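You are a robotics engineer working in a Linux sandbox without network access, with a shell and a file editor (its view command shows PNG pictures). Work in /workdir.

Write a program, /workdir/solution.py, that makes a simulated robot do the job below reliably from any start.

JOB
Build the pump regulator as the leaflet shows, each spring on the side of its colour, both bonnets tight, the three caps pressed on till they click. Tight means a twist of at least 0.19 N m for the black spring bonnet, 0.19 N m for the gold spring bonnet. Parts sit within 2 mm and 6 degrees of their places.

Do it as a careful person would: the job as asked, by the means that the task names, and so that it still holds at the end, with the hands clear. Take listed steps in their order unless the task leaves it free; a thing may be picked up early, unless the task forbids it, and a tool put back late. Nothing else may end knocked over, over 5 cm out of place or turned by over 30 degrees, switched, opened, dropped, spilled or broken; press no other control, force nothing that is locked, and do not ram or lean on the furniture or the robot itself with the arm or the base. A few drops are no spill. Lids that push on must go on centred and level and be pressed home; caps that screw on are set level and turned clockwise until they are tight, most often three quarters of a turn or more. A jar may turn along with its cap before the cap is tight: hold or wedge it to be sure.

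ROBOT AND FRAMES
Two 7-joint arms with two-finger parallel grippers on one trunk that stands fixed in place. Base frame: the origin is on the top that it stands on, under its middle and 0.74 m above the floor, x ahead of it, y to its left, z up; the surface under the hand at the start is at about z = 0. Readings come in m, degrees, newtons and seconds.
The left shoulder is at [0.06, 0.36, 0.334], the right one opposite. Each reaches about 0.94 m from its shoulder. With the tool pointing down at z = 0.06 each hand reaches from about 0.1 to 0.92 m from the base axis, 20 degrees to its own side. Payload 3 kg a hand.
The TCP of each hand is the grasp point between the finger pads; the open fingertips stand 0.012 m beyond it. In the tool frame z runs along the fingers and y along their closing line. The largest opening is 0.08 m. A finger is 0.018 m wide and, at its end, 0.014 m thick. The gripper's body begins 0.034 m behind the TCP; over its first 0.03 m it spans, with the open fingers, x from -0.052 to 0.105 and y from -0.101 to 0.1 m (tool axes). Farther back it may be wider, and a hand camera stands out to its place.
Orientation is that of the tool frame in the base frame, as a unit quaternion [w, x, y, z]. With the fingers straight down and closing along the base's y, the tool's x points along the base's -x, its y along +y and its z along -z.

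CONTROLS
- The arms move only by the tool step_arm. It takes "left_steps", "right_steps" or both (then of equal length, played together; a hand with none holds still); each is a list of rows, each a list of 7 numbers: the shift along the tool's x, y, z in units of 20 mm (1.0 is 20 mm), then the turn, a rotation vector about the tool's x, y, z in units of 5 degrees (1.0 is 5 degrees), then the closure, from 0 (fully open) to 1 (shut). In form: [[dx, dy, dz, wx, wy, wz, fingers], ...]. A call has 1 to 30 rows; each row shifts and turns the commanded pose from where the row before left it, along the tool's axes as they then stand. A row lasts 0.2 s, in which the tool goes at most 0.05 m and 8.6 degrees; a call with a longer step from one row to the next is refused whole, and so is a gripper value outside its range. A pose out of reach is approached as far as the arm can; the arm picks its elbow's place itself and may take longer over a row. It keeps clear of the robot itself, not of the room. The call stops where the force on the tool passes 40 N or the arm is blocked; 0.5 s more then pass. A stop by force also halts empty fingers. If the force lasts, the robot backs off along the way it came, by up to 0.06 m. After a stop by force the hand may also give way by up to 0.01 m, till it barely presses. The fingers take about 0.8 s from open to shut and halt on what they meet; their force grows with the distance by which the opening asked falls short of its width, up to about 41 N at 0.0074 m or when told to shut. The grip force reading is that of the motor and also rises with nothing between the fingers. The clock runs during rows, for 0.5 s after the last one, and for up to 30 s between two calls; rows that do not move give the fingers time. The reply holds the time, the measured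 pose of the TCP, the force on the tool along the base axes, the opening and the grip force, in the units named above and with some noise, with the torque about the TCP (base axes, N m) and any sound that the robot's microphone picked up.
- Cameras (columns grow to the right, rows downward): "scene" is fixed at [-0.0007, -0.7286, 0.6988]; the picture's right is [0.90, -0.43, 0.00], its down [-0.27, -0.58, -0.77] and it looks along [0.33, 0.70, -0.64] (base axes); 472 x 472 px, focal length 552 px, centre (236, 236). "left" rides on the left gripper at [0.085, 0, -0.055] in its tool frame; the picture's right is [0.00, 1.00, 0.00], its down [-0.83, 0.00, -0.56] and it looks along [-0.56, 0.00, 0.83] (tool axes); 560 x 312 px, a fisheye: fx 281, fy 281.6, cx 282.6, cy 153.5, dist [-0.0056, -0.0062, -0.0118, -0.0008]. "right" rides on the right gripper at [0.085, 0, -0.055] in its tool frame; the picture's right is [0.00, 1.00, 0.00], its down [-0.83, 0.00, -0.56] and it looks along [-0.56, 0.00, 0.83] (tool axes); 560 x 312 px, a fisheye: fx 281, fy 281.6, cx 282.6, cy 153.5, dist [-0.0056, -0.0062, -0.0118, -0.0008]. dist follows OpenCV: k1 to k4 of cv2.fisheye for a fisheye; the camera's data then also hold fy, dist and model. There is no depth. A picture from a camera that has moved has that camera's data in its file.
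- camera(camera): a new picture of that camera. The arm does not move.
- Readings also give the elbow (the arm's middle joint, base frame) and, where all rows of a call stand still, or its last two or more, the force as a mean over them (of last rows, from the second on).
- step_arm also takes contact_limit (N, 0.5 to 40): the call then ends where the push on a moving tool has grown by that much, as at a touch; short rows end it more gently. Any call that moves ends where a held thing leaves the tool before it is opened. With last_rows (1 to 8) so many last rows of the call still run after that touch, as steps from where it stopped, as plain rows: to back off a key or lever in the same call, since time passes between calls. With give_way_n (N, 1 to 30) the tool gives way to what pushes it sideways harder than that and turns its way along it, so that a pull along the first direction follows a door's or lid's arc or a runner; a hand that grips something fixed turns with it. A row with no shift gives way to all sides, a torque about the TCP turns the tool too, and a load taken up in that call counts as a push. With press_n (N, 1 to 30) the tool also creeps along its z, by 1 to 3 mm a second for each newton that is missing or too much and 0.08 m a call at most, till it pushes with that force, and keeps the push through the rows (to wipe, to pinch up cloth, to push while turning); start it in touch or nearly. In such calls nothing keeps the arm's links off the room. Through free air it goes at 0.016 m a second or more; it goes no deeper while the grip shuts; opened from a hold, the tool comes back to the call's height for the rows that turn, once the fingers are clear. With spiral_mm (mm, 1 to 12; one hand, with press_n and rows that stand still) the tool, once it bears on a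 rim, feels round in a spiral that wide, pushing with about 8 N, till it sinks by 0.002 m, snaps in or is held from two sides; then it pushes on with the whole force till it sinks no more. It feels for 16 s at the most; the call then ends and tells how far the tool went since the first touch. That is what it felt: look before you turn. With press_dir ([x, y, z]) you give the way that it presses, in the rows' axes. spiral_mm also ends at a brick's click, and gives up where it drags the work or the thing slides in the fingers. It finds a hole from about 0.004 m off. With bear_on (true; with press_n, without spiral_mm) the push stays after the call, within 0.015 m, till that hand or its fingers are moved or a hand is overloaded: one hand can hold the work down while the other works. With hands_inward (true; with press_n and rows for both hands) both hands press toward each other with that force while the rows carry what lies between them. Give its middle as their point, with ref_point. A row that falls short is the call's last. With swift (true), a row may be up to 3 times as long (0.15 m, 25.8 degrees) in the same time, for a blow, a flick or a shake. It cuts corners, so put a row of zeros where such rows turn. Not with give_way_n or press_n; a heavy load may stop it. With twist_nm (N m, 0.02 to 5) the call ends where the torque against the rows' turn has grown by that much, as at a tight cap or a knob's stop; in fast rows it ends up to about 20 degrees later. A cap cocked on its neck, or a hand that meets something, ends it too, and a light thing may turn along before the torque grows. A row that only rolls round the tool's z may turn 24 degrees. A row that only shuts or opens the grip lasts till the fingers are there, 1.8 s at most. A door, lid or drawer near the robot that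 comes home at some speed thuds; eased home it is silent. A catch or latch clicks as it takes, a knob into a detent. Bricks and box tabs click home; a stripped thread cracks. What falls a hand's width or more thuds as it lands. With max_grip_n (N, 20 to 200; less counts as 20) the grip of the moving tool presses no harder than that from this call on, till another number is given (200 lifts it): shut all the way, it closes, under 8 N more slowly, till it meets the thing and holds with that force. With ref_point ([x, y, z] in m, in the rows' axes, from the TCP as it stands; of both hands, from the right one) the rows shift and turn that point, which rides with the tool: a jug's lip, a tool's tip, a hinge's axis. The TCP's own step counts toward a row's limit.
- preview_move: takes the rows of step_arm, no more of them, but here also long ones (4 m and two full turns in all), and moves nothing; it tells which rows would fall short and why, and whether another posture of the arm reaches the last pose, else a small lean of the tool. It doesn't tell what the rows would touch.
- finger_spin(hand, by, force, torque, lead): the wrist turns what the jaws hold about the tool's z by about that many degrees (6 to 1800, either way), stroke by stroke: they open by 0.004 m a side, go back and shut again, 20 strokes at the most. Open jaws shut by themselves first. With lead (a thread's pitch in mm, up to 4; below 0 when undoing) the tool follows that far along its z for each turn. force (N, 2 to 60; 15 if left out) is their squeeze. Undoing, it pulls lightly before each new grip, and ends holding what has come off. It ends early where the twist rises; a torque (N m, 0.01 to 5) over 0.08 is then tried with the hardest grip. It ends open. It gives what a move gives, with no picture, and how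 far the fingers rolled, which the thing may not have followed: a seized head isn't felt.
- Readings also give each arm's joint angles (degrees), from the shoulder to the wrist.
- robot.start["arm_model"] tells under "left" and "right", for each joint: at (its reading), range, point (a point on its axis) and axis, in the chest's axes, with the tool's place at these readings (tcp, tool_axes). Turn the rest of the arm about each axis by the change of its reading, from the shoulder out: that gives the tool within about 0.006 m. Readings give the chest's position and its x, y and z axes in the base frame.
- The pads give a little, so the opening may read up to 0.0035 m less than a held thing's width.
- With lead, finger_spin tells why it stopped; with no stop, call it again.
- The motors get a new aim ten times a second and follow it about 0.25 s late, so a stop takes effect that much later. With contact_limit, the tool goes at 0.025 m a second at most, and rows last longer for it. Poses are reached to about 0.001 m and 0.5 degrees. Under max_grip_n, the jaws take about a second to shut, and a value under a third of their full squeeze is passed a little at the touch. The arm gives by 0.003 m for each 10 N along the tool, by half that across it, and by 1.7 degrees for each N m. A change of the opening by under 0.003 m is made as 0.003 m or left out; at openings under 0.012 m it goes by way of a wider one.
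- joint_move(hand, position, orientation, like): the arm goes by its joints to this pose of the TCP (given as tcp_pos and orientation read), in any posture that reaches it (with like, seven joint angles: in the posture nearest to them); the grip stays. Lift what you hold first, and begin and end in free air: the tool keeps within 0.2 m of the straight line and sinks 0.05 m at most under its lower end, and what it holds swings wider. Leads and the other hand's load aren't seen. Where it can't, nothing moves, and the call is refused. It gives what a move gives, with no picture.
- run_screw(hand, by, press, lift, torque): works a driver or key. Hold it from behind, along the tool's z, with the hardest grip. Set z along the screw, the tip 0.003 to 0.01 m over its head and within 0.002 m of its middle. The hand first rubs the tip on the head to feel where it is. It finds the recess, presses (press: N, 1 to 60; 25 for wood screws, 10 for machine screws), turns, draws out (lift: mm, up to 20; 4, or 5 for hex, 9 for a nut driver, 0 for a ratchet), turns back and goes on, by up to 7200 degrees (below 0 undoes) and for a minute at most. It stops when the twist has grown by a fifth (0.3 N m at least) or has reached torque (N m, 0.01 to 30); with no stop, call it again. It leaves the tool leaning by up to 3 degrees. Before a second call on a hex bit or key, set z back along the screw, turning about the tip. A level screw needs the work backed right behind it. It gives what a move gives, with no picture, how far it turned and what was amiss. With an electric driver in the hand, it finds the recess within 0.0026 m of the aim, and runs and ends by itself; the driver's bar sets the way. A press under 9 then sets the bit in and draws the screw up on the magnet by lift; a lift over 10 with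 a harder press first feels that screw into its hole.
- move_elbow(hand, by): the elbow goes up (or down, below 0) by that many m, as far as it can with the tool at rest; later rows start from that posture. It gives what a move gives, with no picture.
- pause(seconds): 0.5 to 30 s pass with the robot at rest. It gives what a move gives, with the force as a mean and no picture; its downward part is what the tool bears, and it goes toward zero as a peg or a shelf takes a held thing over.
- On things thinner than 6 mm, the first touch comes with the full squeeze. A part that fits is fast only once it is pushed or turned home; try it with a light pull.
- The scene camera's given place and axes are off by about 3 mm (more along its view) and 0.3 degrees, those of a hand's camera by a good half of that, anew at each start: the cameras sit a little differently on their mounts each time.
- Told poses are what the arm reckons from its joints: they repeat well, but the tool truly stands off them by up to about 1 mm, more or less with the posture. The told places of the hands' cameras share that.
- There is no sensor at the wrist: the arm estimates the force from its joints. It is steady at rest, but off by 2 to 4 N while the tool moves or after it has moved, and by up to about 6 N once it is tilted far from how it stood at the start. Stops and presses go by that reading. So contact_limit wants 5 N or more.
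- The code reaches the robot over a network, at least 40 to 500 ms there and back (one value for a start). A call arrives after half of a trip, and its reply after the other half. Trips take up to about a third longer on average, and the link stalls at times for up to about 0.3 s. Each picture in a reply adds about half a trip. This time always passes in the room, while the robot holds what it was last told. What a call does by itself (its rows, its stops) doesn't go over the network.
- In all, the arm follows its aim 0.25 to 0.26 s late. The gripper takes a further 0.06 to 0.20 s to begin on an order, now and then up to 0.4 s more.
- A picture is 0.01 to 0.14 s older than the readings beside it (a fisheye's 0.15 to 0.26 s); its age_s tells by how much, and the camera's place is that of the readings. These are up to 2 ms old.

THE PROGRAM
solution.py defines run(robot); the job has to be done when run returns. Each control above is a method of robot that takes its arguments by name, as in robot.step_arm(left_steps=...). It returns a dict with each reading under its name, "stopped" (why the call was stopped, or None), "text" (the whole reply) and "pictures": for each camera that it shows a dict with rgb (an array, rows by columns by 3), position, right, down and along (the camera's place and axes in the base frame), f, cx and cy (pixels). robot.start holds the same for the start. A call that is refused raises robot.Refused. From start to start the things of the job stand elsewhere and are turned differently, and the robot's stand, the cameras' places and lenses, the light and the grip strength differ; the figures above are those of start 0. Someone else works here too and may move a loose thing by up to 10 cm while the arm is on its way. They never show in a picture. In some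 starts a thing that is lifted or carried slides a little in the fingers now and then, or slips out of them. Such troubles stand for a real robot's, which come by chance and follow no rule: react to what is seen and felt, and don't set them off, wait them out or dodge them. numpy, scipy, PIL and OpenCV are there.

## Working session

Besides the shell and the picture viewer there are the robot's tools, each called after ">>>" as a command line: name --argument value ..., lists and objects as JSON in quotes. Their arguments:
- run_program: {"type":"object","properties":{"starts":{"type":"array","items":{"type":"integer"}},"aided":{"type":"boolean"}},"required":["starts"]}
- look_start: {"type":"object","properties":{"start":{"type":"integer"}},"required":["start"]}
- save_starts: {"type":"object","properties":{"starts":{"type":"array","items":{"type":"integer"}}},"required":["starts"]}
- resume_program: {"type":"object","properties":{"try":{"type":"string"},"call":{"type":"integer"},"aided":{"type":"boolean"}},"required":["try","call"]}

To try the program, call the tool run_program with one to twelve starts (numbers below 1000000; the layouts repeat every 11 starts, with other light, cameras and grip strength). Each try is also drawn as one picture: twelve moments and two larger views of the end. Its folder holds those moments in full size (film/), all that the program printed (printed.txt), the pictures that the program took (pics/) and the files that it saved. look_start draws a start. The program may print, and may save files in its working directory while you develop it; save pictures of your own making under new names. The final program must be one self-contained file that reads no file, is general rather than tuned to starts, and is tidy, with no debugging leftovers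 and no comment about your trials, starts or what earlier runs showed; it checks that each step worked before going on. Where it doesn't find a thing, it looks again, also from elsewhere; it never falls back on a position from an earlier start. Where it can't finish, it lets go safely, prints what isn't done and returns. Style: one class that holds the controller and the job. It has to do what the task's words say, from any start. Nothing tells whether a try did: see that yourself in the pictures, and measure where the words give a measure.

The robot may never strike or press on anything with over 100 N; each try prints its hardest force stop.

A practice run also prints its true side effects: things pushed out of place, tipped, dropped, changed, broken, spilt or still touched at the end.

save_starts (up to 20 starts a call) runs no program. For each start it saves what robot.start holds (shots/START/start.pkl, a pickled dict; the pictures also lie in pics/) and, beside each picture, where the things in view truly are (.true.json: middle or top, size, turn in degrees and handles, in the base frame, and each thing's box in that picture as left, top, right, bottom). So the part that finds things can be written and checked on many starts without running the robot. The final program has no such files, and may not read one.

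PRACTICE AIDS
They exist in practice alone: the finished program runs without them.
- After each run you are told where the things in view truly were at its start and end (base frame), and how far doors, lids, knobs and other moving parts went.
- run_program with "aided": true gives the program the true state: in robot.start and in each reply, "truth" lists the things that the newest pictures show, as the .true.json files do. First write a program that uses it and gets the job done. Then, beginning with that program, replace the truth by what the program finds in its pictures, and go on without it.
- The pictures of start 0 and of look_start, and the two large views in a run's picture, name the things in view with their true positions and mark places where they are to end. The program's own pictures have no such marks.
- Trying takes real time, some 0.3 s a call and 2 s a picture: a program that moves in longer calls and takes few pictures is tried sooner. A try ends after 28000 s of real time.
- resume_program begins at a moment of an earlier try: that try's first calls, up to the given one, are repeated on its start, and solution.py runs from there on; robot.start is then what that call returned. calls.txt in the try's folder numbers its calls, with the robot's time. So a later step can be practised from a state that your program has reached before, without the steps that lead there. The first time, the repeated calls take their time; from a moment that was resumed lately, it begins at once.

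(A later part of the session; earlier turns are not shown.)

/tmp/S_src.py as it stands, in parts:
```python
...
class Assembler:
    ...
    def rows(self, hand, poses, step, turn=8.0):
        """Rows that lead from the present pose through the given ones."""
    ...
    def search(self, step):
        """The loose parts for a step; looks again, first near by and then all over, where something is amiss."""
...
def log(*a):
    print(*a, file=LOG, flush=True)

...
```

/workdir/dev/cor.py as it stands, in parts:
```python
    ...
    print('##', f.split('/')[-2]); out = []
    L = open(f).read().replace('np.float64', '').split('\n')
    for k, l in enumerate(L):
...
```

```bash
cd /workdir && grep -n "===== spring guide -1" runs/050_start125/log.txt; awk '/===== spring guide -1/{f=1} f' runs/050_start125/log.txt | cut -c1-200 | sed 's/np.float64//g' | head -36; grep -n "thud\|heard" runs/050_start125/log.txt | tail -5; echo; grep -h "^LOST" runs/0[2-5]*/log.txt | awk '{print $2,$3,$4}' | sed 's/\[.*//' | sort | uniq -c | sort -rn
```

```text
818:===== spring guide -1 1598.2
===== spring guide -1 1598.2
  try 6.7 right [0.2639 0.164  0.0272] [ 0 18  0] 0.037000000000000005
chosen after 0
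travel right [0.2639 0.164  0.0872] [-0. 18.  0.] top 0.174 miss 0.0007 None [91.4, 26.2, -20.5, 127.4, -20.4, 24.2, 91.9]
  [pic 120 view_from_above t=1604.7]
   rivals 0.7 [0.7, 0.37, 0.55, 0.61]
   confirm spring guide fit 0.82 seen 0.54 edges 0.7 [2.6 0.6 0. ]
         truth spring guide upright [0.2706 0.1647 0.0105] err [ 2.6 -1.3 -0.5] tilt 0 age 0
   flip 0.7 0.27
   arrived 0.028 [-1.   0.2  0.1]
  [pic 121 pick t=1611.8]
   rivals 0.6 [0.62, 0.32, 0.5, 0.43]
   confirm spring guide fit 0.82 seen 0.54 edges 0.6 [0.9 0.  0. ]
         truth spring guide upright [0.2715 0.1647 0.0105] err [ 3.5 -1.3 -0.5] tilt 0 age 0
   flip 0.6 0.24
   arrived 0.0 [-0.1  0.7  0.2]
   shut [0.2673 0.1653 0.0276] F [ 0.1 -2.4 -1.8] T [0.42, -0.13, 0.08] w 0.0193 30.0 None t 1616.6
  try 2.2 right [0.1436 0.0721 0.0276] [210.  18.   0.] 0.0353
chosen after 0
travel right [0.1436 0.0721 0.0626] [-150.   18.    0.] top 0.121 miss 0.0007 None [6.5, 44.3, 62.0, 136.9, -41.8, 44.0, -108.0]
travel right [ 0.44 -0.44  0.36] [-0.  0.  0.] top 0.36 miss 0.0029 None [-137.7, 44.3, 134.8, 141.9, -31.1, 74.9, 15.3]
travel right [ 0.44 -0.44  0.36] [-0.  0.  0.] top 0.362 miss 0.0008 None [-137.5, 43.8, 134.3, 141.8, -31.2, 74.4, 15.2]
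swing right [-137.5, 43.8, 134.3, 141.8, -31.2, 74.4, 15.2] None 1642.2
   heard thud
LOST spring guide [ 0.4167 -0.1516  0.2434] stopped in row 15 (right hand): the held thing left the tool; the commanded pose is now the measured one
UPSET the part has slipped out
look round [ 0.4167 -0.1516  0.2434]
travel right [ 0.44 -0.44  0.36] [-0.  0.  0.] top 0.36 miss 0.0007 None [-137.3, 44.3, 134.1, 141.9, -31.2, 74.7, 15.6]
swing right [-80.6, -13.9, 1.5, 126.8, 0.2, 67.0, -34.2] None 1656.3
swing left [-11.6, -29.2, -0.1, 143.5, -0.2, 65.9, -11.6] None 1659.3
  try 0.0 left [ 0.3867 -0.1516  0.14  ] [0 0 0] 0.08
chosen after 0
travel left [ 0.3867 -0.1516  0.14  ] [-0.  0.  0.] top 0.36 miss 0.0017 None [31.2, 27.8, 27.4, 114.1, -18.8, 42.2, 69.7]
  [pic 122 look_round t=1667.4]
  try 0.0 left [ 0.4567 -0.2209  0.14  ] [120   0   0] 0.08
chosen after 0
466:   heard snap
841:   heard thud

     10 gold spring bonnet
      9 spring guide 
      9 flow spool 
      6 spring seat 
      6 red tamper cap
      5 pressure spool 
      5 damping jet 
      4 green regulator spring
      3 jet cap 
      3 green tamper cap
      2 red regulator spring
      1 black spring bonnet
```

```bash
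cd /workdir && awk '/===== flow spool -1/{f=1} /===== spring seat 1/{f=0} f' runs/050_start122/log.txt | cut -c1-190 | sed 's/np.float64//g' | grep -v "pic \|swing\|arrived\|block\|carrier\|leaflet\|holes\|flip\|hollow" | grep -v "truth \(jet\|red\|green\|gold\|black\|spring\)" | head -120
```

```text
===== flow spool -1 312.7
  try 0.0 left [ 0.3852 -0.0639  0.046 ] [0 0 0] 0.031
chosen after 0
travel left [ 0.3852 -0.0639  0.106 ] [-0.  0.  0.] top 0.129 miss 0.0005 None [44.6, 19.6, 7.5, 130.5, -5.4, 30.2, 56.5]
   confirm flow spool fit 0.99 seen 0.99 edges 0.69 [-0.2  0.1  0. ]
         truth flow spool upright [ 0.385  -0.0638  0.0265] err [-0.   1.2 -0.5] tilt 0 age 0
   hidden [(1.0), (0.66)]
   confirm flow spool fit 0.99 seen 0.75 edges 0.66 [ 0.2 -0.1  0. ]
         truth flow spool upright [ 0.3851 -0.0638  0.0265] err [ 0.1  1.2 -0.5] tilt 0 age 0
   shut [ 0.3854 -0.0643  0.0466] F [ 0.1 -3.5 -0.6] T [0.25, -0.24, 0.03] w 0.0137 41.9 None t 325.9
  try 0.0 left [ 0.3203 -0.1175  0.1276] [0. 0. 0.] 0.0257
chosen after 0
LOST flow spool [ 0.3768 -0.0703  0.1426] stopped in row 3 (left hand): the held thing left the tool; the commanded pose is now the measured one
UPSET the part has slipped out
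look round [ 0.3768 -0.0703  0.1426]
  try 0.0 left [ 0.3468 -0.0703  0.14  ] [0 0 0] 0.08
chosen after 0
travel left [ 0.3468 -0.0703  0.14  ] [-0.  0.  0.] top 0.143 miss 0.0005 None [48.1, 13.0, 8.1, 134.1, -3.5, 33.2, 58.8]
  try 0.0 left [ 0.4168 -0.1396  0.14  ] [120   0   0] 0.08
chosen after 0
travel left [ 0.4168 -0.1396  0.14  ] [120.   0.   0.] top 0.14 miss 0.0007 None [14.2, 34.4, 43.1, 111.6, -32.3, 46.6, -164.6]
travel left [0.44 0.44 0.36] [-0.  0.  0.] top 0.36 miss 0.0041 None [-35.7, -30.8, 21.2, 143.2, 12.0, 66.5, -22.4]
  try 0.0 left [ 0.3918 -0.0443  0.14  ] [240   0   0] 0.08
chosen after 0
travel left [ 0.3918 -0.0443  0.14  ] [-120.    0.    0.] top 0.36 miss 0.0028 None [26.4, 14.9, 23.5, 132.4, -9.7, 34.2, -62.6]
   blob grey [ 0.4108 -0.1183  0.    ] 0.87 [('flow spool', 'lying', 3362, (0.97), (0.96), 0.62), ('flow spool', 'lying', 3071, (0.88), (0.96), 0.48),
         truth flow spool lying [ 0.4078 -0.1115  0.0075] err [ 0.8  0.5 -0.5] tilt 90 age 0
  try 23.0 left [ 0.4008 -0.1115  0.0184] [  0 -10   0] 0.064
chosen after 0
travel left [ 0.4008 -0.1115  0.0784] [ -0. -10.   0.] top 0.142 miss 0.0006 None [45.1, 30.9, 7.7, 115.2, 5.5, 40.5, 47.6]
   confirm flow spool fit 0.95 seen 0.99 edges 0.66 [0.6 0.  0. ]
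         truth flow spool lying [ 0.4084 -0.1115  0.0075] err [ 1.4  0.5 -0.5] tilt 90 age 0
   confirm flow spool fit 0.94 seen 0.98 edges 0.63 [ 0.3 -0.1  0. ]
         truth flow spool lying [ 0.4087 -0.1116  0.0075] err [ 1.7  0.4 -0.5] tilt 90 age 0
   shut [ 0.4012 -0.1119  0.0185] F [ 0.6 -3.2 -0.4] T [0.33, 0.01, -0.14] w 0.0429 42.3 None t 381.6
  try 3.3 left [0.3458 0.1814 0.0184] [300. -10.   0.] 0.0589
chosen after 44
travel left [0.3458 0.1814 0.0534] [-60. -10.   0.] top 0.08 miss 0.0004 stopped in row 16 (left hand): the held thing left the tool; the commanded pose is now the measured one [25.1, 8.9, 5
LOST flow spool [0.4397 0.44   0.36  ] None
UPSET the part has slipped out
look round [0.4397 0.44   0.36  ]
  try 0.0 left [0.4097 0.44   0.14  ] [0 0 0] 0.08
chosen after 1
travel left [0.4097 0.44   0.14  ] [-0.  0.  0.] top 0.36 miss 0.0003 None [-0.8, -9.2, -13.3, 163.7, -4.9, 25.4, -9.3]
  try 1.3 left [0.4536 0.3612 0.14  ] [100   0   0] 0.08
chosen after 1
travel left [0.4536 0.3612 0.14  ] [100.   0.   0.] top 0.14 miss 0.0006 None [-3.4, -3.6, 3.3, 157.3, -0.1, 26.4, 100.0]
  try 0.0 left [0.4797 0.5093 0.14  ] [240   0   0] 0.08
chosen after 1
travel left [0.4797 0.5093 0.14  ] [-120.    0.    0.] top 0.14 miss 0.0008 None [-12.5, 3.4, -7.0, 148.1, 1.6, 28.6, -140.6]
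travel left [0.37 0.44 0.27] [-8.  0.  0.] top 0.27 miss 0.0012 None [-23.2, -38.1, 9.3, 163.6, 6.8, 54.0, -27.7]
travel left [0.31 0.26 0.21] [62.  0.  0.] top 0.269 miss 0.0014 None [-13.4, -53.6, 45.1, 173.6, 42.1, 58.4, 53.8]
travel left [0.34 0.14 0.27] [-8.  0.  0.] top 0.27 miss 0.0005 None [-1.8, -38.1, 40.6, 156.6, 28.3, 57.3, 8.4]
travel left [0.25 0.15 0.21] [-98.   0.   0.] top 0.27 miss 0.0006 None [27.5, -41.4, 26.1, 173.3, 23.4, 47.4, -67.1]
travel left [0.25 0.15 0.21] [-168.    0.    0.] top 0.21 miss 0.0005 None [38.5, -39.1, 12.2, 173.9, 10.8, 45.2, -127.3]
travel left [0.32 0.14 0.27] [177.   0.   0.] top 0.27 miss 0.001 None [35.2, -32.8, 5.2, 160.0, 3.3, 53.1, -145.9]
travel left [0.38 0.44 0.27] [177.   0.   0.] top 0.27 miss 0.0013 None [9.7, -38.6, -24.9, 161.5, -18.3, 55.8, -182.9]
travel left [0.36 0.42 0.21] [-98.   0.   0.] top 0.27 miss 0.0005 None [-6.2, -33.1, -6.2, 170.3, -5.1, 42.8, -105.3]
travel left [0.44 0.44 0.36] [-0.  0.  0.] top 0.36 miss 0.0003 None [-27.3, -30.5, 13.8, 143.8, 7.4, 66.1, -18.4]
travel right [ 0.37 -0.44  0.27] [8. 0. 0.] top 0.36 miss 0.0007 None [-11.2, -37.6, -3.6, 163.3, -2.6, 54.3, -20.6]
travel right [ 0.31 -0.26  0.21] [-62.   0.   0.] top 0.27 miss 0.0014 None [-12.8, -52.6, 45.0, 173.7, 41.6, 56.9, 54.8]
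travel right [ 0.34 -0.14  0.27] [8. 0. 0.] top 0.27 miss 0.0008 None [-0.9, -37.5, 39.4, 156.5, 27.4, 57.3, 8.4]
travel right [ 0.25 -0.15  0.21] [98.  0.  0.] top 0.271 miss 0.0008 None [28.3, -41.5, 25.5, 173.4, 22.4, 47.4, -65.4]
travel right [ 0.25 -0.15  0.21] [168.   0.   0.] top 0.21 miss 0.0012 None [36.4, -39.4, 14.5, 173.9, 13.2, 45.3, -129.8]
travel right [ 0.32 -0.14  0.27] [-177.    0.    0.] top 0.27 miss 0.0007 None [33.9, -33.2, 6.6, 160.1, 4.3, 53.1, -146.1]
travel right [ 0.38 -0.44  0.27] [-177.    0.    0.] top 0.27 miss 0.0021 None [7.8, -37.3, -22.8, 161.3, -16.3, 55.2, -184.3]
travel right [ 0.36 -0.42  0.21] [98.  0.  0.] top 0.268 miss 0.001 None [-8.0, -32.9, -4.3, 170.4, -3.2, 42.5, -107.3]
   blob red [0.094 0.166 0.   ] 0.91 [('red tamper cap', 'upright', 2490, (0.99), (0.74), 0.9), ('red tamper cap', 'lying', 2345, (0.95), (0.74), 0.81
   blob red [ 0.09  -0.102  0.   ] 0.9 [('red regulator spring', 'upright', 3843, (0.99), (0.78), 0.9)]
   blob green [0.312 0.34  0.   ] 0.92 [('green regulator spring', 'upright', 4298, (0.97), (0.93), 0.84)]
   blob green [ 0.104 -0.208  0.   ] 0.92 [('green tamper cap', 'upright', 3366, (0.97), (0.83), 0.88), ('green tamper cap', 'lying', 3131, (0.91), (0
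   blob brass [0.244 0.004 0.   ] 0.95 [('gold spring bonnet', 'lying', 26341, (0.94), (0.78), 0.7), ('gold spring bonnet', 'lying', 25659, (0.9), (0.
   blob brass [ 0.372 -0.368  0.   ] 0.89 [('spring seat', 'upright', 2009, (0.84), (0.78), 0.75), ('spring seat', 'lying', 1679, (0.77), (0.77), 0.5)
   blob brass [0.09  0.244 0.   ] 0.88 [('spring seat', 'upright', 1863, (0.86), (0.82), 0.76), ('spring seat', 'inverted', 1683, (0.76), (0.82), 0.64
   blob grey [ 0.472 -0.302  0.   ] 0.91 [('black spring bonnet', 'lying', 9837, (0.97), (0.88), 0.63), ('black spring bonnet', 'lying', 9374, (0.93), np.float6
   blob grey [0.278 0.092 0.   ] 0.9 [('flow spool', 'lying', 7453, (0.97), (0.83), 0.57), ('flow spool', 'lying', 7027, (0.92), (0.83), 0.48), ('pres
   blob grey [ 0.25  -0.164  0.   ] 0.84 [('spring guide', 'upright', 3863, (0.86), (0.76), 0.61)]
   blob grey [ 0.136 -0.096  0.   ] 0.8 [('spring guide', 'upright', 2075, (0.8), (0.86), 0.62), ('spring guide', 'lying', 1612, (0.64), (0.85), 0.44)
         truth damping jet upright [ 0.3201 -0.0695  0.048 ] err [0.1 0.5 0. ] tilt 0 age 0
         truth pressure spool upright [ 0.3202 -0.0215  0.0615] err [ 0.2  0.5 -0.5] tilt 0 age 0
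         truth flow spool lying [0.2725 0.0984 0.0075] err [ 0.5  1.4 -0.5] tilt 90 age 0
  try 10.5 right [0.2788 0.0913 0.0154] [-49. -10.   0.] 0.039
chosen after 1
travel right [0.2788 0.0913 0.0754] [-49. -10.   0.] top 0.21 miss 0.0035 None [35.9, 22.5, 24.9, 138.4, 0.1, 18.3, 107.7]
   confirm flow spool fit 0.94 seen 0.97 edges 0.64 [ 0.5 -0.4  0. ]
         truth flow spool lying [0.273  0.098  0.0075] err [ 1.   1.  -0.5] tilt 90 age 0
   confirm flow spool fit 0.95 seen 0.97 edges 0.6 [ 0.1 -0.1  0. ]
         truth flow spool lying [0.2731 0.0979 0.0075] err [ 1.1  0.9 -0.5] tilt 90 age 0
   shut [0.2795 0.0915 0.015 ] F [1.8 0.5 4. ] T [-0.03, 0.15, 0.14] w 0.0137 42.2 None t 544.8
  try 0.9 right [0.3195 0.1129 0.015 ] [ 60. -10.   0.] 0.0297
chosen after 1
travel right [0.3195 0.1129 0.05  ] [ 60. -10.   0.] top 0.082 miss 0.0004 None [31.8, 34.7, 28.8, 119.7, -24.8, 42.2, 17.9]
   elbow [38.9, 32.7, 21.7, 120.2, -18.3, 40.6, 13.6] 552.8
   set down -0.1 [0.3193 0.1132 0.0149] F [0.8 0.6 1.9] T [0.08, 0.04, 0.02] w 0.0137 43.0 stopped in row 10 (right hand): the force on the tool changed by as much as was asked; the commande
  try 0.5 right [0.3195 0.1136 0.017 ] [-120.   33.    0.] 0.039
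chosen after 1
travel right [0.3195 0.1136 0.077 ] [-120.   33.    0.] top 0.077 miss 0.0003 None [15.8, 57.5, 55.1, 97.2, -38.5, 85.8, -153.9]
   elbow [52.5, 39.0, 9.6, 99.6, -4.9, 75.0, -175.7] 569.9
      review spring guide 0.38 fit 0.59 seen 0.81 [-3. -6.  0.]
   confirm flow spool fit 0.97 seen 0.98 edges 0.68 [-1.7 -0.4  0. ]
         truth flow spool lying [0.3131 0.1049 0.0075] err [ 0.1 -1.1 -0.5] tilt 90 age 0
   confirm flow spool fit 0.98 seen 0.96 edges 0.64 [-0.3 -0.4  0. ]
         truth flow spool lying [0.3128 0.1045 0.0075] err [-0.2 -1.5 -0.5] tilt 90 age 0
   shut [0.3172 0.1126 0.017 ] F [-2.  -0.8  2.6] T [0.32, -0.23, 0.19] w 0.0137 41.8 None t 578.3
LOST flow spool [0.3167 0.1127 0.0771] stopped in row 6 (right hand): the held thing left the tool; the commanded pose is now the measured one
UPSET the part has slipped out
look round [0.3167 0.1127 0.0771]
  try 0.0 right [0.2867 0.1127 0.14  ] [0 0 0] 0.08
chosen after 1
travel right [0.2867 0.1127 0.14  ] [-0.  0.  0.] top 0.14 miss 0.0006 None [99.8, 16.8, -34.5, 132.4, 16.5, 34.8, 52.8]
  try 0.0 right [0.3317 0.0867 0.14  ] [120   0   0] 0.08
chosen after 1
travel right [0.3317 0.0867 0.14  ] [120.   0.   0.] top 0.14 miss 0.0005 None [77.5, 14.5, -18.4, 132.7, 8.0, 34.0, -66.9]
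  try 0.0 right [0.3317 0.1387 0.14  ] [240   0   0] 0.08
chosen after 1
travel right [0.3317 0.1387 0.14  ] [-120.    0.    0.] top 0.14 miss 0.0007 None [61.2, 19.5, 0.1, 123.6, 0.3, 36.7, -179.2]
   blob grey [0.3387 0.1347 0.    ] 0.86 [('flow spool', 'lying', 3775, (0.94), (0.96), 0.61), ('flow spool', 'lying', 3413, (0.84), (0.96), 0.45), ('
         truth flow spool lying [0.3334 0.1276 0.0075] err [ 1.4  0.6 -0.5] tilt 90 age 0
  try 0.5 right [0.339  0.1353 0.017 ] [-126.   33.    0.] 0.039
chosen after 1
```

```bash
cd /workdir && cat > /tmp/st.py <<'E'
import glob,re,numpy as np
n=0;hi=0;rows=[];tops=[]
for f in sorted(glob.glob('/workdir/runs/0[3-9]*_start*/log.txt')):
    L=open(f).read().split('\n')
    if not any(l.startswith('END') for l in L) or sum(l.startswith('=====') for l in L)<8: continue
    n+=1; held=False
    for i,l in enumerate(L):
        w=l.split()
        if not w: continue
        if w[0]=='shut': held=True
        if w[0] in('set','peck','LOST') and not(w[0]=='LOST'): held=False
        if w[0]=='UPSET' and 'missed' in l: held=False
        if w[0]=='UPSET' and 'did not go in' in l: held=True
        if w[0]=='travel' and held:
            tops.append(float(re.search(r'top (\S+)',l).group(1)))
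            if '0.36' in l.split('top')[0] and '0.44' in l: hi+=1; print('HI',f.split('/')[-2],L[i-1][:150])
        if w[0]=='LOST':
            held=False
            p=np.array(re.search(r'\[([^\]]*)\]',l).group(1).split(),float); kind=l[5:l.index('[')].strip()
            q=None
            for m in L[i:]:
                if m.strip().startswith(('truth '+kind,'known '+kind)):
                    q=np.array(re.search(r'\[([^\]]*)\]',m).group(1).split(),float); break
            rows.append((f.split('/')[-2],kind,p[2],None if q is None else round(float(np.linalg.norm((q-p)[:2])),2)))
print(n,'runs; high carries',hi,'; tops',np.percentile(tops,[10,50,75,90,97]).round(3),len(tops))
for r in sorted(rows,key=lambda r:r[2]): print(*r)
E
python3 /tmp/st.py
```

```text
HI 033_start53 travel right [ 0.455  -0.35    0.0915] [120.  50.   0.] top 0.092 miss 0.0005 None [-88.0, 62.5, 68.8, 134.4, -24.1, 62.7, -112.6]
HI 033_start53 travel right [ 0.44 -0.44  0.36] [-0.  0.  0.] top 0.36 miss 0.0016 None [-138.6, 43.0, 134.9, 141.6, -30.0, 74.3, 13.9]
HI 033_start54 travel left [0.3192 0.0329 0.2236] [-0.  0.  0.] top 0.224 miss 0.0017 None [-9.8, -26.7, 63.3, 149.3, 32.3, 48.2, 27.9]
HI 033_start57    shut [0.1976 0.5325 0.0337] F [-2.2  1.2 -2.4] T [-0.07, -0.2, 0.01] w 0.019 22.8 None t 549.8
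HI 033_start57 travel left [0.44 0.44 0.36] [-0.  0.  0.] top 0.36 miss 0.0009 None [84.2, 76.2, -122.9, 137.9, 55.8, 100.2, -61.1]
HI 033_start57 travel left [0.4547 0.4895 0.0687] [-120.   39.    0.] top 0.361 miss 0.0013 None [34.2, 49.4, -62.2, 124.7, 57.4, 87.3, -187.7]
HI 033_start57 travel left [0.44 0.44 0.36] [-0.  0.  0.] top 0.36 miss 0.0023 None [85.5, 75.3, -123.0, 138.2, 55.1, 98.9, -60.2]
HI 033_start57    shut [0.397  0.4265 0.024 ] F [-1.5  0.7  1.9] T [0.11, 0.05, -0.09] w 0.0385 22.7 None t 936.2
HI 033_start58 travel left [ 0.3523 -0.1356  0.0925] [-120.   56.    0.] top 0.093 miss 0.0011 None [-27.7, 88.7, 67.1, 126.2, -56.1, 22.7, -55.4]
HI 033_start58 travel left [0.44 0.44 0.36] [-0.  0.  0.] top 0.36 miss 0.0037 None [-132.6, 46.7, 131.0, 141.1, -34.3, 76.3, 17.9]
HI 033_start60 travel left [ 0.3197 -0.0187  0.1758] [-0.  0.  0.] top 0.176 miss 0.0008 None [129.8, -0.1, -74.3, 144.9, 0.1, 35.0, 55.5]
HI 033_start60 travel right [ 0.4198 -0.3847  0.0917] [120.  50.   0.] top 0.092 miss 0.0005 None [-85.6, 41.8, 62.2, 139.4, -4.5, 60.1, -133.0]
HI 033_start60 travel right [ 0.44 -0.44  0.36] [-0.  0.  0.] top 0.36 miss 0.0013 None [-140.9, 41.6, 136.7, 142.1, -28.6, 72.9, 12.8]
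HI 034_start59 travel right [0.143  0.0717 0.0619] [-150.   18.    0.] top 0.121 miss 0.0014 None [5.0, 46.7, 63.2, 136.6, -44.8, 45.6, -106.0]
HI 034_start59 travel right [ 0.44 -0.44  0.36] [-0.  0.  0.] top 0.36 miss 0.0009 None [-138.0, 43.7, 134.7, 142.1, -30.8, 74.1, 14.8]
HI 034_start61    shut [0.2907 0.5006 0.0278] F [-1.3 -0.2  2.8] T [0.1, -0.18, 0.01] w 0.0194 30.9 None t 662.7
HI 034_start62 travel left [0.3194 0.1297 0.1204] [-0. -0.  0.] top 0.126 miss 0.0008 None [-16.0, -12.6, 64.6, 164.2, 30.3, 24.6, 19.9]
HI 034_start62 travel right [0.1834 0.0994 0.0775] [-0.  0.  0.] top 0.191 miss 0.0014 None [-39.4, -36.5, 120.5, 137.0, 57.3, 37.4, 35.4]
HI 034_start64 travel right [ 0.4545 -0.3492  0.0928] [120.  50.   0.] top 0.093 miss 0.001 None [-87.6, 61.2, 68.5, 134.7, -22.9, 62.2, -113.7]
HI 034_start64 travel right [ 0.44 -0.44  0.36] [-0.  0.  0.] top 0.36 miss 0.0023 None [-138.0, 43.6, 135.1, 142.0, -30.9, 74.6, 15.2]
HI 034_start65    shut [0.2785 0.4753 0.0326] F [ 1.6 -0.8  0.4] T [-0.27, 0.19, -0.21] w 0.0192 23.1 None t 633.1
HI 034_start68 travel right [ 0.3877 -0.1446  0.0638] [120.  42.   0.] top 0.077 miss 0.0003 None [-54.5, 44.3, 63.1, 151.9, -2.4, 23.7, -111.1]
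HI 034_start68 travel right [ 0.44 -0.44  0.36] [-0.  0.  0.] top 0.36 miss 0.0028 None [-137.4, 43.8, 133.7, 141.7, -30.9, 74.6, 15.1]
HI 034_start68    shut [0.1972 0.5335 0.0322] F [-0.2 -0.5  2.7] T [0.15, -0.16, 0.18] w 0.0192 29.1 None t 887.6
HI 034_start68 travel left [0.44 0.44 0.36] [-0.  0.  0.] top 0.36 miss 0.0023 None [84.0, 75.6, -122.7, 137.7, 55.6, 99.9, -60.8]
HI 034_start68 travel left [0.4549 0.4899 0.0672] [-120.   39.    0.] top 0.36 miss 0.0014 None [33.9, 49.0, -61.8, 124.9, 57.2, 86.5, -187.4]
HI 034_start68 travel left [0.44 0.44 0.36] [-0.  0.  0.] top 0.36 miss 0.0006 None [85.4, 74.6, -123.1, 138.2, 54.9, 98.7, -60.2]
HI 034_start68    shut [0.3981 0.4274 0.0233] F [-0.7 -0.9  2.3] T [0.05, 0.12, 0.12] w 0.0384 29.4 None t 1340.4
HI 034_start69 travel left [ 0.3547 -0.1307  0.0923] [-120.   56.    0.] top 0.092 miss 0.0007 None [-24.2, 77.9, 64.6, 129.2, -35.1, 15.2, -69.9]
HI 034_start69 travel left [0.44 0.44 0.36] [-0.  0.  0.] top 0.36 miss 0.0006 None [-138.1, 43.4, 134.7, 141.9, -30.5, 74.1, 14.5]
HI 034_start70 travel right [0.1437 0.0721 0.0621] [-150.   18.    0.] top 0.121 miss 0.0011 None [4.1, 48.1, 64.1, 136.4, -46.9, 46.5, -104.4]
HI 034_start70 travel right [ 0.44 -0.44  0.36] [-0.  0.  0.] top 0.36 miss 0.0013 None [-138.8, 42.8, 135.3, 141.9, -30.0, 73.9, 14.0]
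HI 034_start70 travel right [0.1405 0.1059 0.0926] [-120.   56.    0.] top 0.129 miss 0.0003 None [25.0, 67.5, 61.5, 96.2, -27.4, 101.5, -136.6]
HI 034_start70 travel right [ 0.44 -0.44  0.36] [-0.  0.  0.] top 0.36 miss 0.0046 None [-138.2, 42.2, 134.9, 141.6, -29.9, 73.7, 14.2]
HI 038_start71 travel right [ 0.4202 -0.3853  0.0922] [120.  50.   0.] top 0.092 miss 0.0006 None [-88.6, 46.2, 64.6, 139.0, -10.1, 61.1, -127.9]
HI 038_start71 travel right [ 0.44 -0.44  0.36] [-0.  0.  0.] top 0.36 miss 0.0021 None [-139.7, 43.2, 136.1, 142.5, -29.9, 73.6, 14.2]
HI 038_start71 travel right [0.1417 0.171  0.0919] [120.  56.   0.] top 0.13 miss 0.0015 None [3.5, 65.4, 60.3, 145.0, -10.2, -20.2, -74.4]
HI 038_start71 travel right [ 0.44 -0.44  0.36] [-0.  0.  0.] top 0.36 miss 0.0024 None [-137.8, 44.5, 134.5, 142.0, -31.1, 74.7, 15.1]
HI 038_start75 travel left [0.4203 0.2188 0.092 ] [-90.  56.   0.] top 0.092 miss 0.0007 None [-86.0, 64.7, 63.9, 158.2, -25.6, 16.6, -90.1]
HI 038_start75 travel left [0.44 0.44 0.36] [-0.  0.  0.] top 0.36 miss 0.0033 None [-137.7, 44.8, 134.0, 142.4, -31.6, 74.3, 15.3]
HI 038_start76 travel right [ 0.3843 -0.1046  0.0919] [150.  44.   0.] top 0.097 miss 0.0008 None [-41.0, 41.2, 62.1, 138.1, -1.8, 49.7, -124.6]
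HI 038_start76 travel right [ 0.44 -0.44  0.36] [-0.  0.  0.] top 0.36 miss 0.0013 None [-139.6, 42.4, 135.5, 142.0, -29.3, 73.4, 13.4]
HI 038_start77 travel right [ 0.3186 -0.1173  0.1298] [-0.  0.  0.] top 0.13 miss 0.0023 None [-10.3, -12.7, 60.1, 163.5, 26.8, 25.4, 24.4]
HI 038_start79    shut [0.1962 0.5335 0.033 ] F [-1.2  0.8  0.3] T [-0.18, 0.16, 0.46] w 0.0192 39.0 None t 667.0
HI 038_start79 travel left [0.44 0.44 0.36] [-0.  0.  0.] top 0.36 miss 0.0014 None [83.8, 76.8, -123.3, 138.1, 56.1, 100.8, -61.3]
HI 038_start79 travel left [0.4549 0.4898 0.068 ] [-120.   39.    0.] top 0.361 miss 0.0017 None [34.7, 50.2, -62.8, 124.7, 57.8, 87.8, -187.8]
HI 038_start79 travel left [0.44 0.44 0.36] [-0.  0.  0.] top 0.36 miss 0.001 None [84.5, 75.6, -123.0, 138.0, 55.5, 99.6, -60.9]
HI 038_start79    shut [0.3993 0.4283 0.0229] F [ 0.2 -3.4  0.6] T [0.33, 0.47, 0.08] w 0.0384 39.1 None t 1043.4
HI 038_start80 travel left [ 0.3495 -0.1058  0.0932] [-120.   58.    0.] top 0.101 miss 0.0279 stopped in row 30 (left hand): the arm was blocked; the commanded pose
HI 039_start73 travel left [0.3195 0.1306 0.1214] [-0.  0.  0.] top 0.127 miss 0.002 None [-15.6, -14.5, 65.7, 164.8, 33.2, 24.3, 18.2]
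HI 039_start73 travel right [ 0.3492 -0.07    0.051 ] [-180.   18.    0.] top 0.114 miss 0.0009 None [-29.5, 43.6, 61.5, 141.3, -44.4, 42.5, -109.9]
HI 039_start73 travel right [ 0.44 -0.44  0.36] [-0.  0.  0.] top 0.36 miss 0.0029 None [-137.5, 43.5, 133.9, 141.8, -31.0, 74.0, 14.6]
HI 039_start73 travel right [0.175  0.1047 0.0671] [-90.  18.   0.] top 0.131 miss 0.0008 None [10.9, 56.7, 67.8, 123.4, -60.0, 71.1, -153.3]
HI 039_start73 travel right [ 0.44 -0.44  0.36] [-0.  0.  0.] top 0.36 miss 0.0017 None [-138.1, 43.2, 134.8, 141.8, -30.5, 74.1, 14.7]
HI 039_start81 travel right [0.1433 0.0719 0.0624] [-150.   18.    0.] top 0.121 miss 0.0009 None [5.9, 45.1, 62.7, 136.8, -43.1, 44.8, -106.7]
HI 039_start81 travel right [ 0.44 -0.44  0.36] [-0.  0.  0.] top 0.36 miss 0.0026 None [-138.3, 43.1, 134.8, 141.9, -30.5, 73.6, 14.5]
HI 039_start81 travel right [ 0.2796 -0.07    0.0913] [180.  56.   0.] top 0.122 miss 0.0024 None [-27.2, 48.1, 60.6, 134.2, -6.9, 68.0, -132.1]
HI 039_start81 travel right [ 0.44 -0.44  0.36] [-0.  0.  0.] top 0.36 miss 0.0005 None [-139.0, 43.1, 135.3, 142.1, -30.0, 73.8, 13.9]
HI 039_start82 travel right [ 0.4198 -0.3846  0.0921] [120.  50.   0.] top 0.092 miss 0.0004 None [-85.0, 41.0, 61.9, 139.3, -4.1, 60.5, -133.0]
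HI 039_start82 travel right [ 0.44 -0.44  0.36] [-0.  0.  0.] top 0.36 miss 0.001 None [-138.6, 43.7, 134.9, 142.2, -30.4, 73.9, 14.2]
HI 039_start83    shut [0.2917 0.5025 0.0274] F [-1.1 -0.9  0. ] T [-0.05, -0.05, -0.01] w 0.0194 39.3 None t 773.6
HI 039_start84 travel right [ 0.3497 -0.07    0.0511] [-180.   18.    0.] top 0.114 miss 0.0022 None [-29.3, 43.1, 61.2, 141.7, -44.4, 41.6, -109.8]
HI 039_start84 travel right [ 0.44 -0.44  0.36] [-0.  0.  0.] top 0.36 miss 0.0011 None [-137.7, 43.7, 134.5, 142.0, -31.1, 74.2, 14.9]
HI 039_start84 travel right [0.175  0.1047 0.067 ] [-90.  18.   0.] top 0.13 miss 0.0007 None [11.5, 55.0, 66.8, 123.8, -58.9, 69.6, -153.4]
HI 039_start84 travel right [ 0.44 -0.44  0.36] [-0.  0.  0.] top 0.36 miss 0.0027 None [-138.9, 42.4, 135.3, 141.8, -29.7, 73.5, 14.1]
HI 039_start85 travel left [0.4151 0.1835 0.0922] [-60.  50.   0.] top 0.129 miss 0.0008 None [107.2, 39.7, -77.8, 163.0, 133.6, 68.7, -139.2]
HI 039_start85 travel left [0.44 0.44 0.36] [-0.  0.  0.] top 0.36 miss 0.0023 None [102.4, 53.8, -127.7, 140.5, 40.3, 81.6, -46.9]
HI 039_start87 travel left [0.3195 0.0322 0.1294] [-0.  0.  0.] top 0.129 miss 0.0015 None [115.6, 3.3, -62.7, 152.7, 6.1, 26.1, 47.5]
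HI 039_start87    shut [0.4193 0.4197 0.0642] F [ 0.6  0.1 -0.1] T [0.12, -0.04, 0.31] w 0.0383 28.5 None t 1088.9
HI 039_start89    shut [0.3088 0.3411 0.0299] F [4.4 1.6 0.9] T [-0.15, 0.67, -0.13] w 0.0189 30.0 None t 721.1
HI 039_start89 travel right [ 0.44 -0.44  0.36] [-0.  0.  0.] top 0.36 miss 0.0018 None [-115.4, 65.4, 123.5, 138.9, -49.1, 90.9, 31.2]
HI 039_start89 travel right [ 0.3205 -0.1177  0.1509] [-0.  0.  0.] top 0.36 miss 0.0014 None [-72.0, 32.0, 105.0, 160.6, -51.5, 40.9, 78.8]
HI 039_start89 travel right [ 0.44 -0.44  0.36] [-0.  0.  0.] top 0.36 miss 0.001 None [-115.8, 66.2, 123.9, 139.7, -49.8, 90.9, 31.6]
HI 039_start90    shut [0.1979 0.5339 0.0331] F [-1.2 -0.8  0.2] T [0.26, 0.38, -0.09] w 0.019 34.4 None t 561.5
HI 039_start90 travel left [0.44 0.44 0.36] [-0.  0.  0.] top 0.36 miss 0.0012 None [84.7, 75.8, -123.1, 138.1, 55.5, 99.8, -61.0]
HI 039_start90 travel left [0.4543 0.4889 0.0681] [-120.   38.    0.] top 0.361 miss 0.0015 None [34.0, 48.1, -61.4, 125.5, 57.1, 85.9, -187.1]
HI 039_start90 travel left [0.44 0.44 0.36] [-0.  0.  0.] top 0.36 miss 0.0013 None [85.7, 74.4, -123.0, 138.1, 54.4, 98.5, -60.3]
HI 039_start90    shut [0.3988 0.4278 0.0237] F [ 0.8 -0.2  0.2] T [-0.07, 0.29, 0.09] w 0.0384 34.0 None t 961.8
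HI 044_start100    shut [0.3135 0.3399 0.0301] F [ 1.7 -0.6 -0.4] T [0.05, 0.03, 0.01] w 0.0197 38.3 None t 599.4
HI 044_start100 travel right [ 0.44 -0.44  0.36] [-0.  0.  0.] top 0.36 miss 0.0026 None [-119.6, 61.4, 124.6, 140.1, -46.1, 87.1, 28.6]
HI 044_start100 travel right [ 0.3214 -0.1187  0.1511] [-0.  0.  0.] top 0.36 miss 0.0011 None [-77.5, 24.8, 111.5, 161.3, -42.1, 36.0, 72.2]
HI 044_start100 travel right [ 0.44 -0.44  0.36] [-0.  0.  0.] top 0.36 miss 0.0022 None [-118.6, 62.3, 124.3, 139.9, -47.1, 87.7, 29.1]
HI 044_start101    shut [0.1986 0.534  0.033 ] F [-2.1 -1.8  2. ] T [0.4, -0.22, 0.19] w 0.019 31.0 None t 616.5
HI 044_start101 travel left [0.44 0.44 0.36] [-0.  0.  0.] top 0.36 miss 0.0013 None [84.2, 76.4, -123.3, 138.1, 56.0, 100.5, -61.4]
HI 044_start101 travel left [0.455  0.4901 0.068 ] [-120.   39.    0.] top 0.361 miss 0.0015 None [34.5, 49.6, -62.3, 124.9, 57.6, 87.4, -187.7]
HI 044_start101 travel left [0.44 0.44 0.36] [-0.  0.  0.] top 0.36 miss 0.0005 None [85.1, 74.6, -123.1, 138.1, 55.0, 99.0, -60.3]
HI 044_start101    shut [0.4002 0.4283 0.0239] F [-1.8 -1.6  2.1] T [0.27, 0.05, 0.44] w 0.0384 31.5 None t 1015.7
HI 044_start101 travel right [0.1435 0.175  0.0541] [-180.   18.    0.] top 0.155 miss 0.001 None [14.5, 58.0, 60.4, 121.5, -50.3, 43.5, -74.1]
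HI 044_start101 travel right [ 0.44 -0.44  0.36] [-0.  0.  0.] top 0.36 miss 0.0019 None [-133.8, 46.4, 131.6, 141.5, -33.9, 76.2, 17.2]
HI 044_start102 travel left [ 0.3556 -0.1301  0.0925] [-120.   50.    0.] top 0.092 miss 0.0007 None [-20.8, 70.4, 63.2, 129.6, -35.2, 14.1, -64.6]
HI 044_start102 travel left [0.44 0.44 0.36] [-0.  0.  0.] top 0.36 miss 0.0023 None [-138.2, 43.2, 134.7, 142.0, -30.5, 73.6, 14.6]
HI 044_start103 travel right [0.1397 0.1048 0.063 ] [-150.   18.    0.] top 0.122 miss 0.0014 None [11.9, 46.4, 60.4, 130.9, -40.4, 46.9, -107.7]
HI 044_start103 travel right [ 0.44 -0.44  0.36] [-0.  0.  0.] top 0.36 miss 0.0015 None [-138.9, 42.7, 135.5, 141.8, -29.9, 74.1, 14.1]
HI 044_start92 travel right [0.1433 0.0719 0.0621] [-150.   18.    0.] top 0.121 miss 0.0013 None [2.8, 50.6, 65.5, 136.2, -50.0, 48.3, -102.1]
HI 044_start92 travel right [ 0.44 -0.44  0.36] [-0.  0.  0.] top 0.36 miss 0.0023 None [-137.6, 43.5, 134.5, 141.7, -30.7, 74.3, 14.7]
HI 044_start92 travel right [ 0.2792 -0.07    0.0924] [180.  56.   0.] top 0.122 miss 0.0006 None [-31.2, 54.3, 64.1, 133.7, -13.6, 69.3, -126.5]
HI 044_start92 travel right [ 0.44 -0.44  0.36] [-0.  0.  0.] top 0.36 miss 0.0009 None [-139.3, 43.2, 135.4, 142.3, -29.9, 73.6, 14.2]
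HI 044_start93 travel right [ 0.4201 -0.3852  0.0917] [120.  50.   0.] top 0.092 miss 0.0005 None [-86.5, 43.2, 62.8, 139.2, -6.1, 60.5, -131.4]
HI 044_start93 travel right [ 0.44 -0.44  0.36] [-0.  0.  0.] top 0.36 miss 0.0004 None [-141.1, 41.8, 136.9, 142.2, -28.5, 73.0, 12.8]
HI 044_start93 travel right [0.3188 0.2451 0.0917] [180.  56.   0.] top 0.098 miss 0.0003 None [18.2, 83.0, 65.3, 67.2, -17.6, 86.6, -111.2]
HI 044_start93 travel right [ 0.44 -0.44  0.36] [-0.  0.  0.] top 0.36 miss 0.0025 None [-138.1, 43.9, 134.5, 142.2, -30.9, 74.2, 15.0]
HI 044_start94    shut [0.2912 0.5012 0.0277] F [-0.9  1.1 -0.8] T [-0.15, 0.42, -0.12] w 0.0194 37.9 None t 753.2
HI 044_start95 travel left [0.3209 0.1292 0.1199] [-0. -0.  0.] top 0.126 miss 0.0005 None [-13.9, -11.0, 61.5, 164.2, 25.9, 23.6, 23.3]
HI 044_start95 travel right [0.175  0.1045 0.0673] [-90.  18.   0.] top 0.131 miss 0.0008 None [11.1, 56.9, 68.1, 123.1, -60.1, 71.9, -152.7]
HI 044_start95 travel right [ 0.44 -0.44  0.36] [-0.  0.  0.] top 0.36 miss 0.0019 None [-137.8, 43.1, 134.5, 141.7, -30.6, 74.2, 14.4]
HI 044_start97 travel right [ 0.4549 -0.3498  0.0924] [120.  50.   0.] top 0.092 miss 0.0014 None [-87.0, 59.6, 68.0, 134.8, -21.3, 61.8, -114.8]
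HI 044_start97 travel right [ 0.44 -0.44  0.36] [-0.  0.  0.] top 0.36 miss 0.001 None [-138.5, 43.1, 135.2, 141.9, -30.4, 74.1, 14.2]
HI 044_start97 travel left [0.4207 0.2188 0.0924] [-90.  56.   0.] top 0.092 miss 0.0009 None [-86.6, 65.4, 63.8, 158.1, -25.0, 16.8, -90.8]
HI 044_start97 travel left [0.44 0.44 0.36] [-0.  0.  0.] top 0.36 miss 0.0002 None [-137.8, 44.0, 134.3, 142.0, -30.9, 74.2, 14.6]
HI 044_start98    shut [ 0.3451 -0.358   0.0139] F [0.5 1.4 0.4] T [-0.22, 0.17, -0.05] w 0.0201 21.1 None t 515.0
HI 044_start98 travel left [0.44 0.44 0.36] [-0.  0.  0.] top 0.36 miss 0.004 None [-125.8, 52.9, 126.8, 140.4, -40.0, 80.6, 22.9]
HI 044_start98 travel left [0.3203 0.1274 0.1299] [-0.  0.  0.] top 0.361 miss 0.001 None [-89.0, 12.8, 124.3, 164.6, -26.6, 24.7, 60.2]
HI 044_start98 travel left [0.44 0.44 0.36] [-0.  0.  0.] top 0.36 miss 0.0007 None [-126.1, 53.6, 127.4, 140.6, -40.1, 81.5, 23.6]
HI 044_start98 travel left [0.3205 0.0314 0.2237] [-0.  0.  0.] top 0.224 miss 0.0026 None [-13.3, -30.1, 66.7, 149.0, 36.7, 49.7, 24.1]
HI 044_start99 travel left [ 0.1397 -0.1049  0.0917] [150.  56.  -0.] top 0.124 miss 0.0008 None [10.4, 66.6, 63.4, 109.9, -18.1, 80.2, -121.2]
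HI 044_start99 travel left [0.44 0.44 0.36] [-0.  0.  0.] top 0.36 miss 0.0027 None [-137.2, 43.7, 134.1, 141.8, -31.1, 74.2, 15.0]
HI 045_start100    shut [0.3134 0.3393 0.0298] F [ 0.4  0.  -0.2] T [0.02, 0.04, -0.04] w 0.0197 37.9 None t 652.3
HI 045_start100 travel right [ 0.44 -0.44  0.36] [-0.  0.  0.] top 0.36 miss 0.0044 None [-119.4, 61.9, 124.5, 140.3, -46.6, 87.6, 29.0]
HI 045_start100 travel right [ 0.3205 -0.1187  0.1508] [-0.  0.  0.] top 0.36 miss 0.0004 None [-77.3, 25.8, 111.1, 161.7, -43.8, 35.9, 73.2]
HI 045_start100 travel right [ 0.44 -0.44  0.36] [-0.  0.  0.] top 0.36 miss 0.0015 None [-118.2, 61.6, 124.3, 139.3, -46.8, 88.2, 29.3]
HI 045_start100    shut [ 0.2478 -0.0122  0.0423] F [ 2.8 -0.2  1.9] T [0.15, 0.1, 0.11] w 0.072 38.2 None t 1026.6
HI 045_start100 travel right [ 0.44 -0.44  0.36] [-0.  0.  0.] top 0.36 miss 0.0021 None [-113.0, 68.4, 123.1, 138.6, -51.3, 93.6, 33.3]
HI 045_start100 travel right [0.3527 0.0996 0.0771] [-120.    0.    0.] top 0.36 miss 0.001 None [-16.1, 80.8, 79.8, 121.3, -87.6, 76.4, -135.7]
HI 045_start100 travel right [ 0.44 -0.44  0.36] [-0.  0.  0.] top 0.36 miss 0.0021 None [-116.6, 63.8, 124.0, 139.0, -48.1, 89.7, 30.3]
HI 045_start103 travel right [0.14   0.105  0.0626] [-150.   18.    0.] top 0.122 miss 0.0006 None [9.4, 50.6, 62.9, 130.0, -44.4, 49.7, -105.1]
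HI 045_start103 travel right [ 0.44 -0.44  0.36] [-0.  0.  0.] top 0.36 miss 0.0013 None [-139.1, 43.1, 135.2, 142.1, -29.9, 73.8, 14.1]
HI 045_start97 travel right [ 0.4547 -0.3494  0.0924] [120.  50.   0.] top 0.092 miss 0.0007 None [-86.8, 60.0, 67.9, 134.5, -21.5, 62.1, -114.8]
HI 045_start97 travel right [ 0.44 -0.44  0.36] [-0.  0.  0.] top 0.36 miss 0.001 None [-138.0, 43.7, 134.9, 141.9, -31.0, 74.6, 15.3]
HI 045_start97 travel left [0.4203 0.2188 0.0923] [-90.  56.   0.] top 0.092 miss 0.0007 None [-86.1, 64.4, 64.3, 158.2, -23.3, 16.6, -92.0]
HI 045_start97 travel left [0.44 0.44 0.36] [-0.  0.  0.] top 0.36 miss 0.0014 None [-138.4, 43.7, 134.9, 142.0, -30.5, 74.4, 14.8]
HI 045_start98    shut [ 0.345  -0.3584  0.0132] F [1.3 1.  1. ] T [-0.12, 0.18, 0.03] w 0.0201 21.0 None t 515.5
HI 045_start98 travel left [0.44 0.44 0.36] [-0.  0.  0.] top 0.36 miss 0.0021 None [-126.1, 53.4, 127.8, 140.5, -39.9, 81.9, 23.3]
HI 045_start98 travel left [0.3208 0.0314 0.1292] [-0. -0.  0.] top 0.361 miss 0.0021 None [-70.0, -3.4, 122.6, 152.4, 7.4, 26.1, 46.0]
HI 045_start98 travel left [0.44 0.44 0.36] [-0.  0.  0.] top 0.36 miss 0.0023 None [-125.5, 55.0, 127.3, 140.9, -41.1, 82.2, 24.1]
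HI 045_start98 travel right [ 0.3847 -0.1048  0.0916] [150.  44.   0.] top 0.102 miss 0.0008 None [-38.5, 38.2, 60.2, 138.0, 2.3, 49.6, -127.9]
HI 045_start98 travel right [ 0.44 -0.44  0.36] [-0.  0.  0.] top 0.36 miss 0.0015 None [-140.0, 42.2, 136.2, 142.0, -29.0, 73.5, 13.3]
HI 050_start116    shut [0.2934 0.5018 0.0273] F [ 0.2  1.5 -0.3] T [-0.11, -0.15, 0.05] w 0.0195 26.3 None t 722.0
HI 050_start117 travel right [ 0.3496 -0.07    0.0516] [-180.   18.    0.] top 0.114 miss 0.0017 None [-29.4, 42.7, 61.5, 141.7, -43.8, 42.1, -110.3]
HI 050_start117 travel right [ 0.44 -0.44  0.36] [-0.  0.  0.] top 0.36 miss 0.0005 None [-137.9, 43.7, 134.7, 142.0, -30.9, 74.4, 14.9]
HI 050_start117 travel right [0.175  0.105  0.0672] [-90.  18.   0.] top 0.132 miss 0.0008 None [13.6, 52.7, 64.9, 123.2, -56.0, 68.5, -155.1]
HI 050_start117 travel right [ 0.44 -0.44  0.36] [-0.  0.  0.] top 0.36 miss 0.0013 None [-137.9, 43.3, 134.5, 141.8, -30.7, 74.5, 14.6]
HI 050_start118 travel left [0.4151 0.1834 0.092 ] [-60.  50.   0.] top 0.129 miss 0.0003 None [101.6, 28.2, -75.7, 161.8, 131.2, 60.2, -146.7]
HI 050_start118 travel left [0.44 0.44 0.36] [-0.  0.  0.] top 0.36 miss 0.0021 None [107.6, 48.2, -130.2, 140.9, 35.7, 77.8, -43.3]
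HI 050_start119 travel right [ 0.4552 -0.3504  0.0919] [120.  50.   0.] top 0.092 miss 0.0011 None [-86.1, 58.8, 67.5, 134.4, -20.5, 61.6, -115.2]
HI 050_start119 travel right [ 0.44 -0.44  0.36] [-0.  0.  0.] top 0.36 miss 0.001 None [-138.2, 43.9, 134.8, 142.1, -30.8, 74.2, 14.8]
HI 050_start122    shut [ 0.2482 -0.0101  0.0422] F [1.1 0.5 1.7] T [0.01, 0.06, -0.01] w 0.0718 41.7 None t 1474.7
HI 050_start122 travel right [ 0.44 -0.44  0.36] [-0.  0.  0.] top 0.36 miss 0.0033 None [-113.7, 69.4, 123.6, 139.2, -51.4, 94.0, 33.4]
HI 050_start122 travel right [0.3528 0.0989 0.077 ] [-120.    0.    0.] top 0.36 miss 0.0019 None [-16.1, 80.9, 79.6, 121.4, -87.7, 76.5, -136.1]
HI 050_start122 travel right [ 0.44 -0.44  0.36] [-0.  0.  0.] top 0.36 miss 0.0017 None [-117.0, 63.9, 123.8, 139.3, -48.1, 89.5, 30.0]
HI 050_start123    shut [0.1987 0.5332 0.0328] F [ 1.  -2.5  3.3] T [0.23, 0.06, -0.16] w 0.019 24.9 None t 576.9
HI 050_start123 travel left [0.44 0.44 0.36] [-0.  0.  0.] top 0.36 miss 0.0021 None [84.2, 76.2, -122.8, 137.7, 55.8, 100.2, -61.1]
HI 050_start123 travel left [0.4548 0.4896 0.0678] [-120.   39.    0.] top 0.36 miss 0.0021 None [34.9, 49.5, -62.6, 125.1, 58.2, 87.0, -187.6]
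HI 050_start123 travel left [0.44 0.44 0.36] [-0.  0.  0.] top 0.36 miss 0.0016 None [85.1, 75.2, -123.2, 138.4, 55.3, 99.2, -60.8]
HI 050_start123    shut [0.3998 0.4275 0.0233] F [ 2.1  1.3 -1.8] T [-0.17, 0.17, -0.07] w 0.0385 24.9 None t 987.7
HI 050_start124 travel left [ 0.3552 -0.1308  0.0928] [-120.   56.    0.] top 0.093 miss 0.0014 None [-26.5, 84.1, 65.7, 127.4, -49.3, 19.1, -59.8]
HI 050_start124 travel left [0.44 0.44 0.36] [-0.  0.  0.] top 0.36 miss 0.0024 None [-135.1, 45.3, 132.7, 141.3, -32.6, 75.6, 16.4]
HI 050_start125 travel right [0.1436 0.0721 0.0626] [-150.   18.    0.] top 0.121 miss 0.0007 None [6.5, 44.3, 62.0, 136.9, -41.8, 44.0, -108.0]
HI 050_start125 travel right [ 0.44 -0.44  0.36] [-0.  0.  0.] top 0.36 miss 0.0029 None [-137.7, 44.3, 134.8, 141.9, -31.1, 74.9, 15.3]
HI 050_start126 travel right [0.3202 0.0773 0.2238] [-0.  0.  0.] top 0.224 miss 0.0019 None [-16.1, 8.4, 75.5, 133.6, -11.5, 44.8, 67.3]
70 runs; high carries 159 ; tops [0.098 0.152 0.206 0.36  0.36 ] 1567
034_start62 gold spring bonnet 0.0618 0.02
030_start60 gold spring bonnet 0.0635 0.08
038_start71 damping jet 0.071 0.01
050_start122 flow spool 0.0734 0.11
038_start71 damping jet 0.0741 0.01
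038_start71 spring guide 0.0767 0.05
030_start57 red tamper cap 0.077 0.01
050_start122 flow spool 0.0771 0.02
030_start54 green regulator spring 0.0794 0.0
044_start97 jet cap 0.0841 0.01
034_start59 red regulator spring 0.085 0.0
039_start89 flow spool 0.0876 0.24
044_start97 flow spool 0.0878 0.0
034_start62 gold spring bonnet 0.0882 0.08
039_start73 damping jet 0.0891 0.06
044_start97 flow spool 0.0954 0.0
038_start79 jet cap 0.0995 0.04
045_start97 gold spring bonnet 0.1001 0.0
038_start71 black spring bonnet 0.1031 0.0
044_start97 spring seat 0.1063 0.43
044_start96 gold spring bonnet 0.1082 0.0
033_start55 spring guide 0.1099 0.24
038_start71 damping jet 0.1114 0.05
050_start125 pressure spool 0.1116 0.0
039_start83 spring guide 0.1118 0.19
039_start82 spring guide 0.118 0.25
033_start60 pressure spool 0.1249 0.03
030_start60 green regulator spring 0.129 0.05
033_start60 pressure spool 0.1389 0.05
034_start68 red regulator spring 0.1396 0.06
050_start122 flow spool 0.1426 0.05
045_start100 spring seat 0.1461 0.04
030_start60 pressure spool 0.1518 None
030_start60 gold spring bonnet 0.1874 0.08
039_start89 gold spring bonnet 0.2232 0.22
039_start82 gold spring bonnet 0.2246 0.23
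050_start125 spring guide 0.2434 0.34
050_start122 flow spool 0.36 0.38
038_start79 green tamper cap 0.3611 0.28
```

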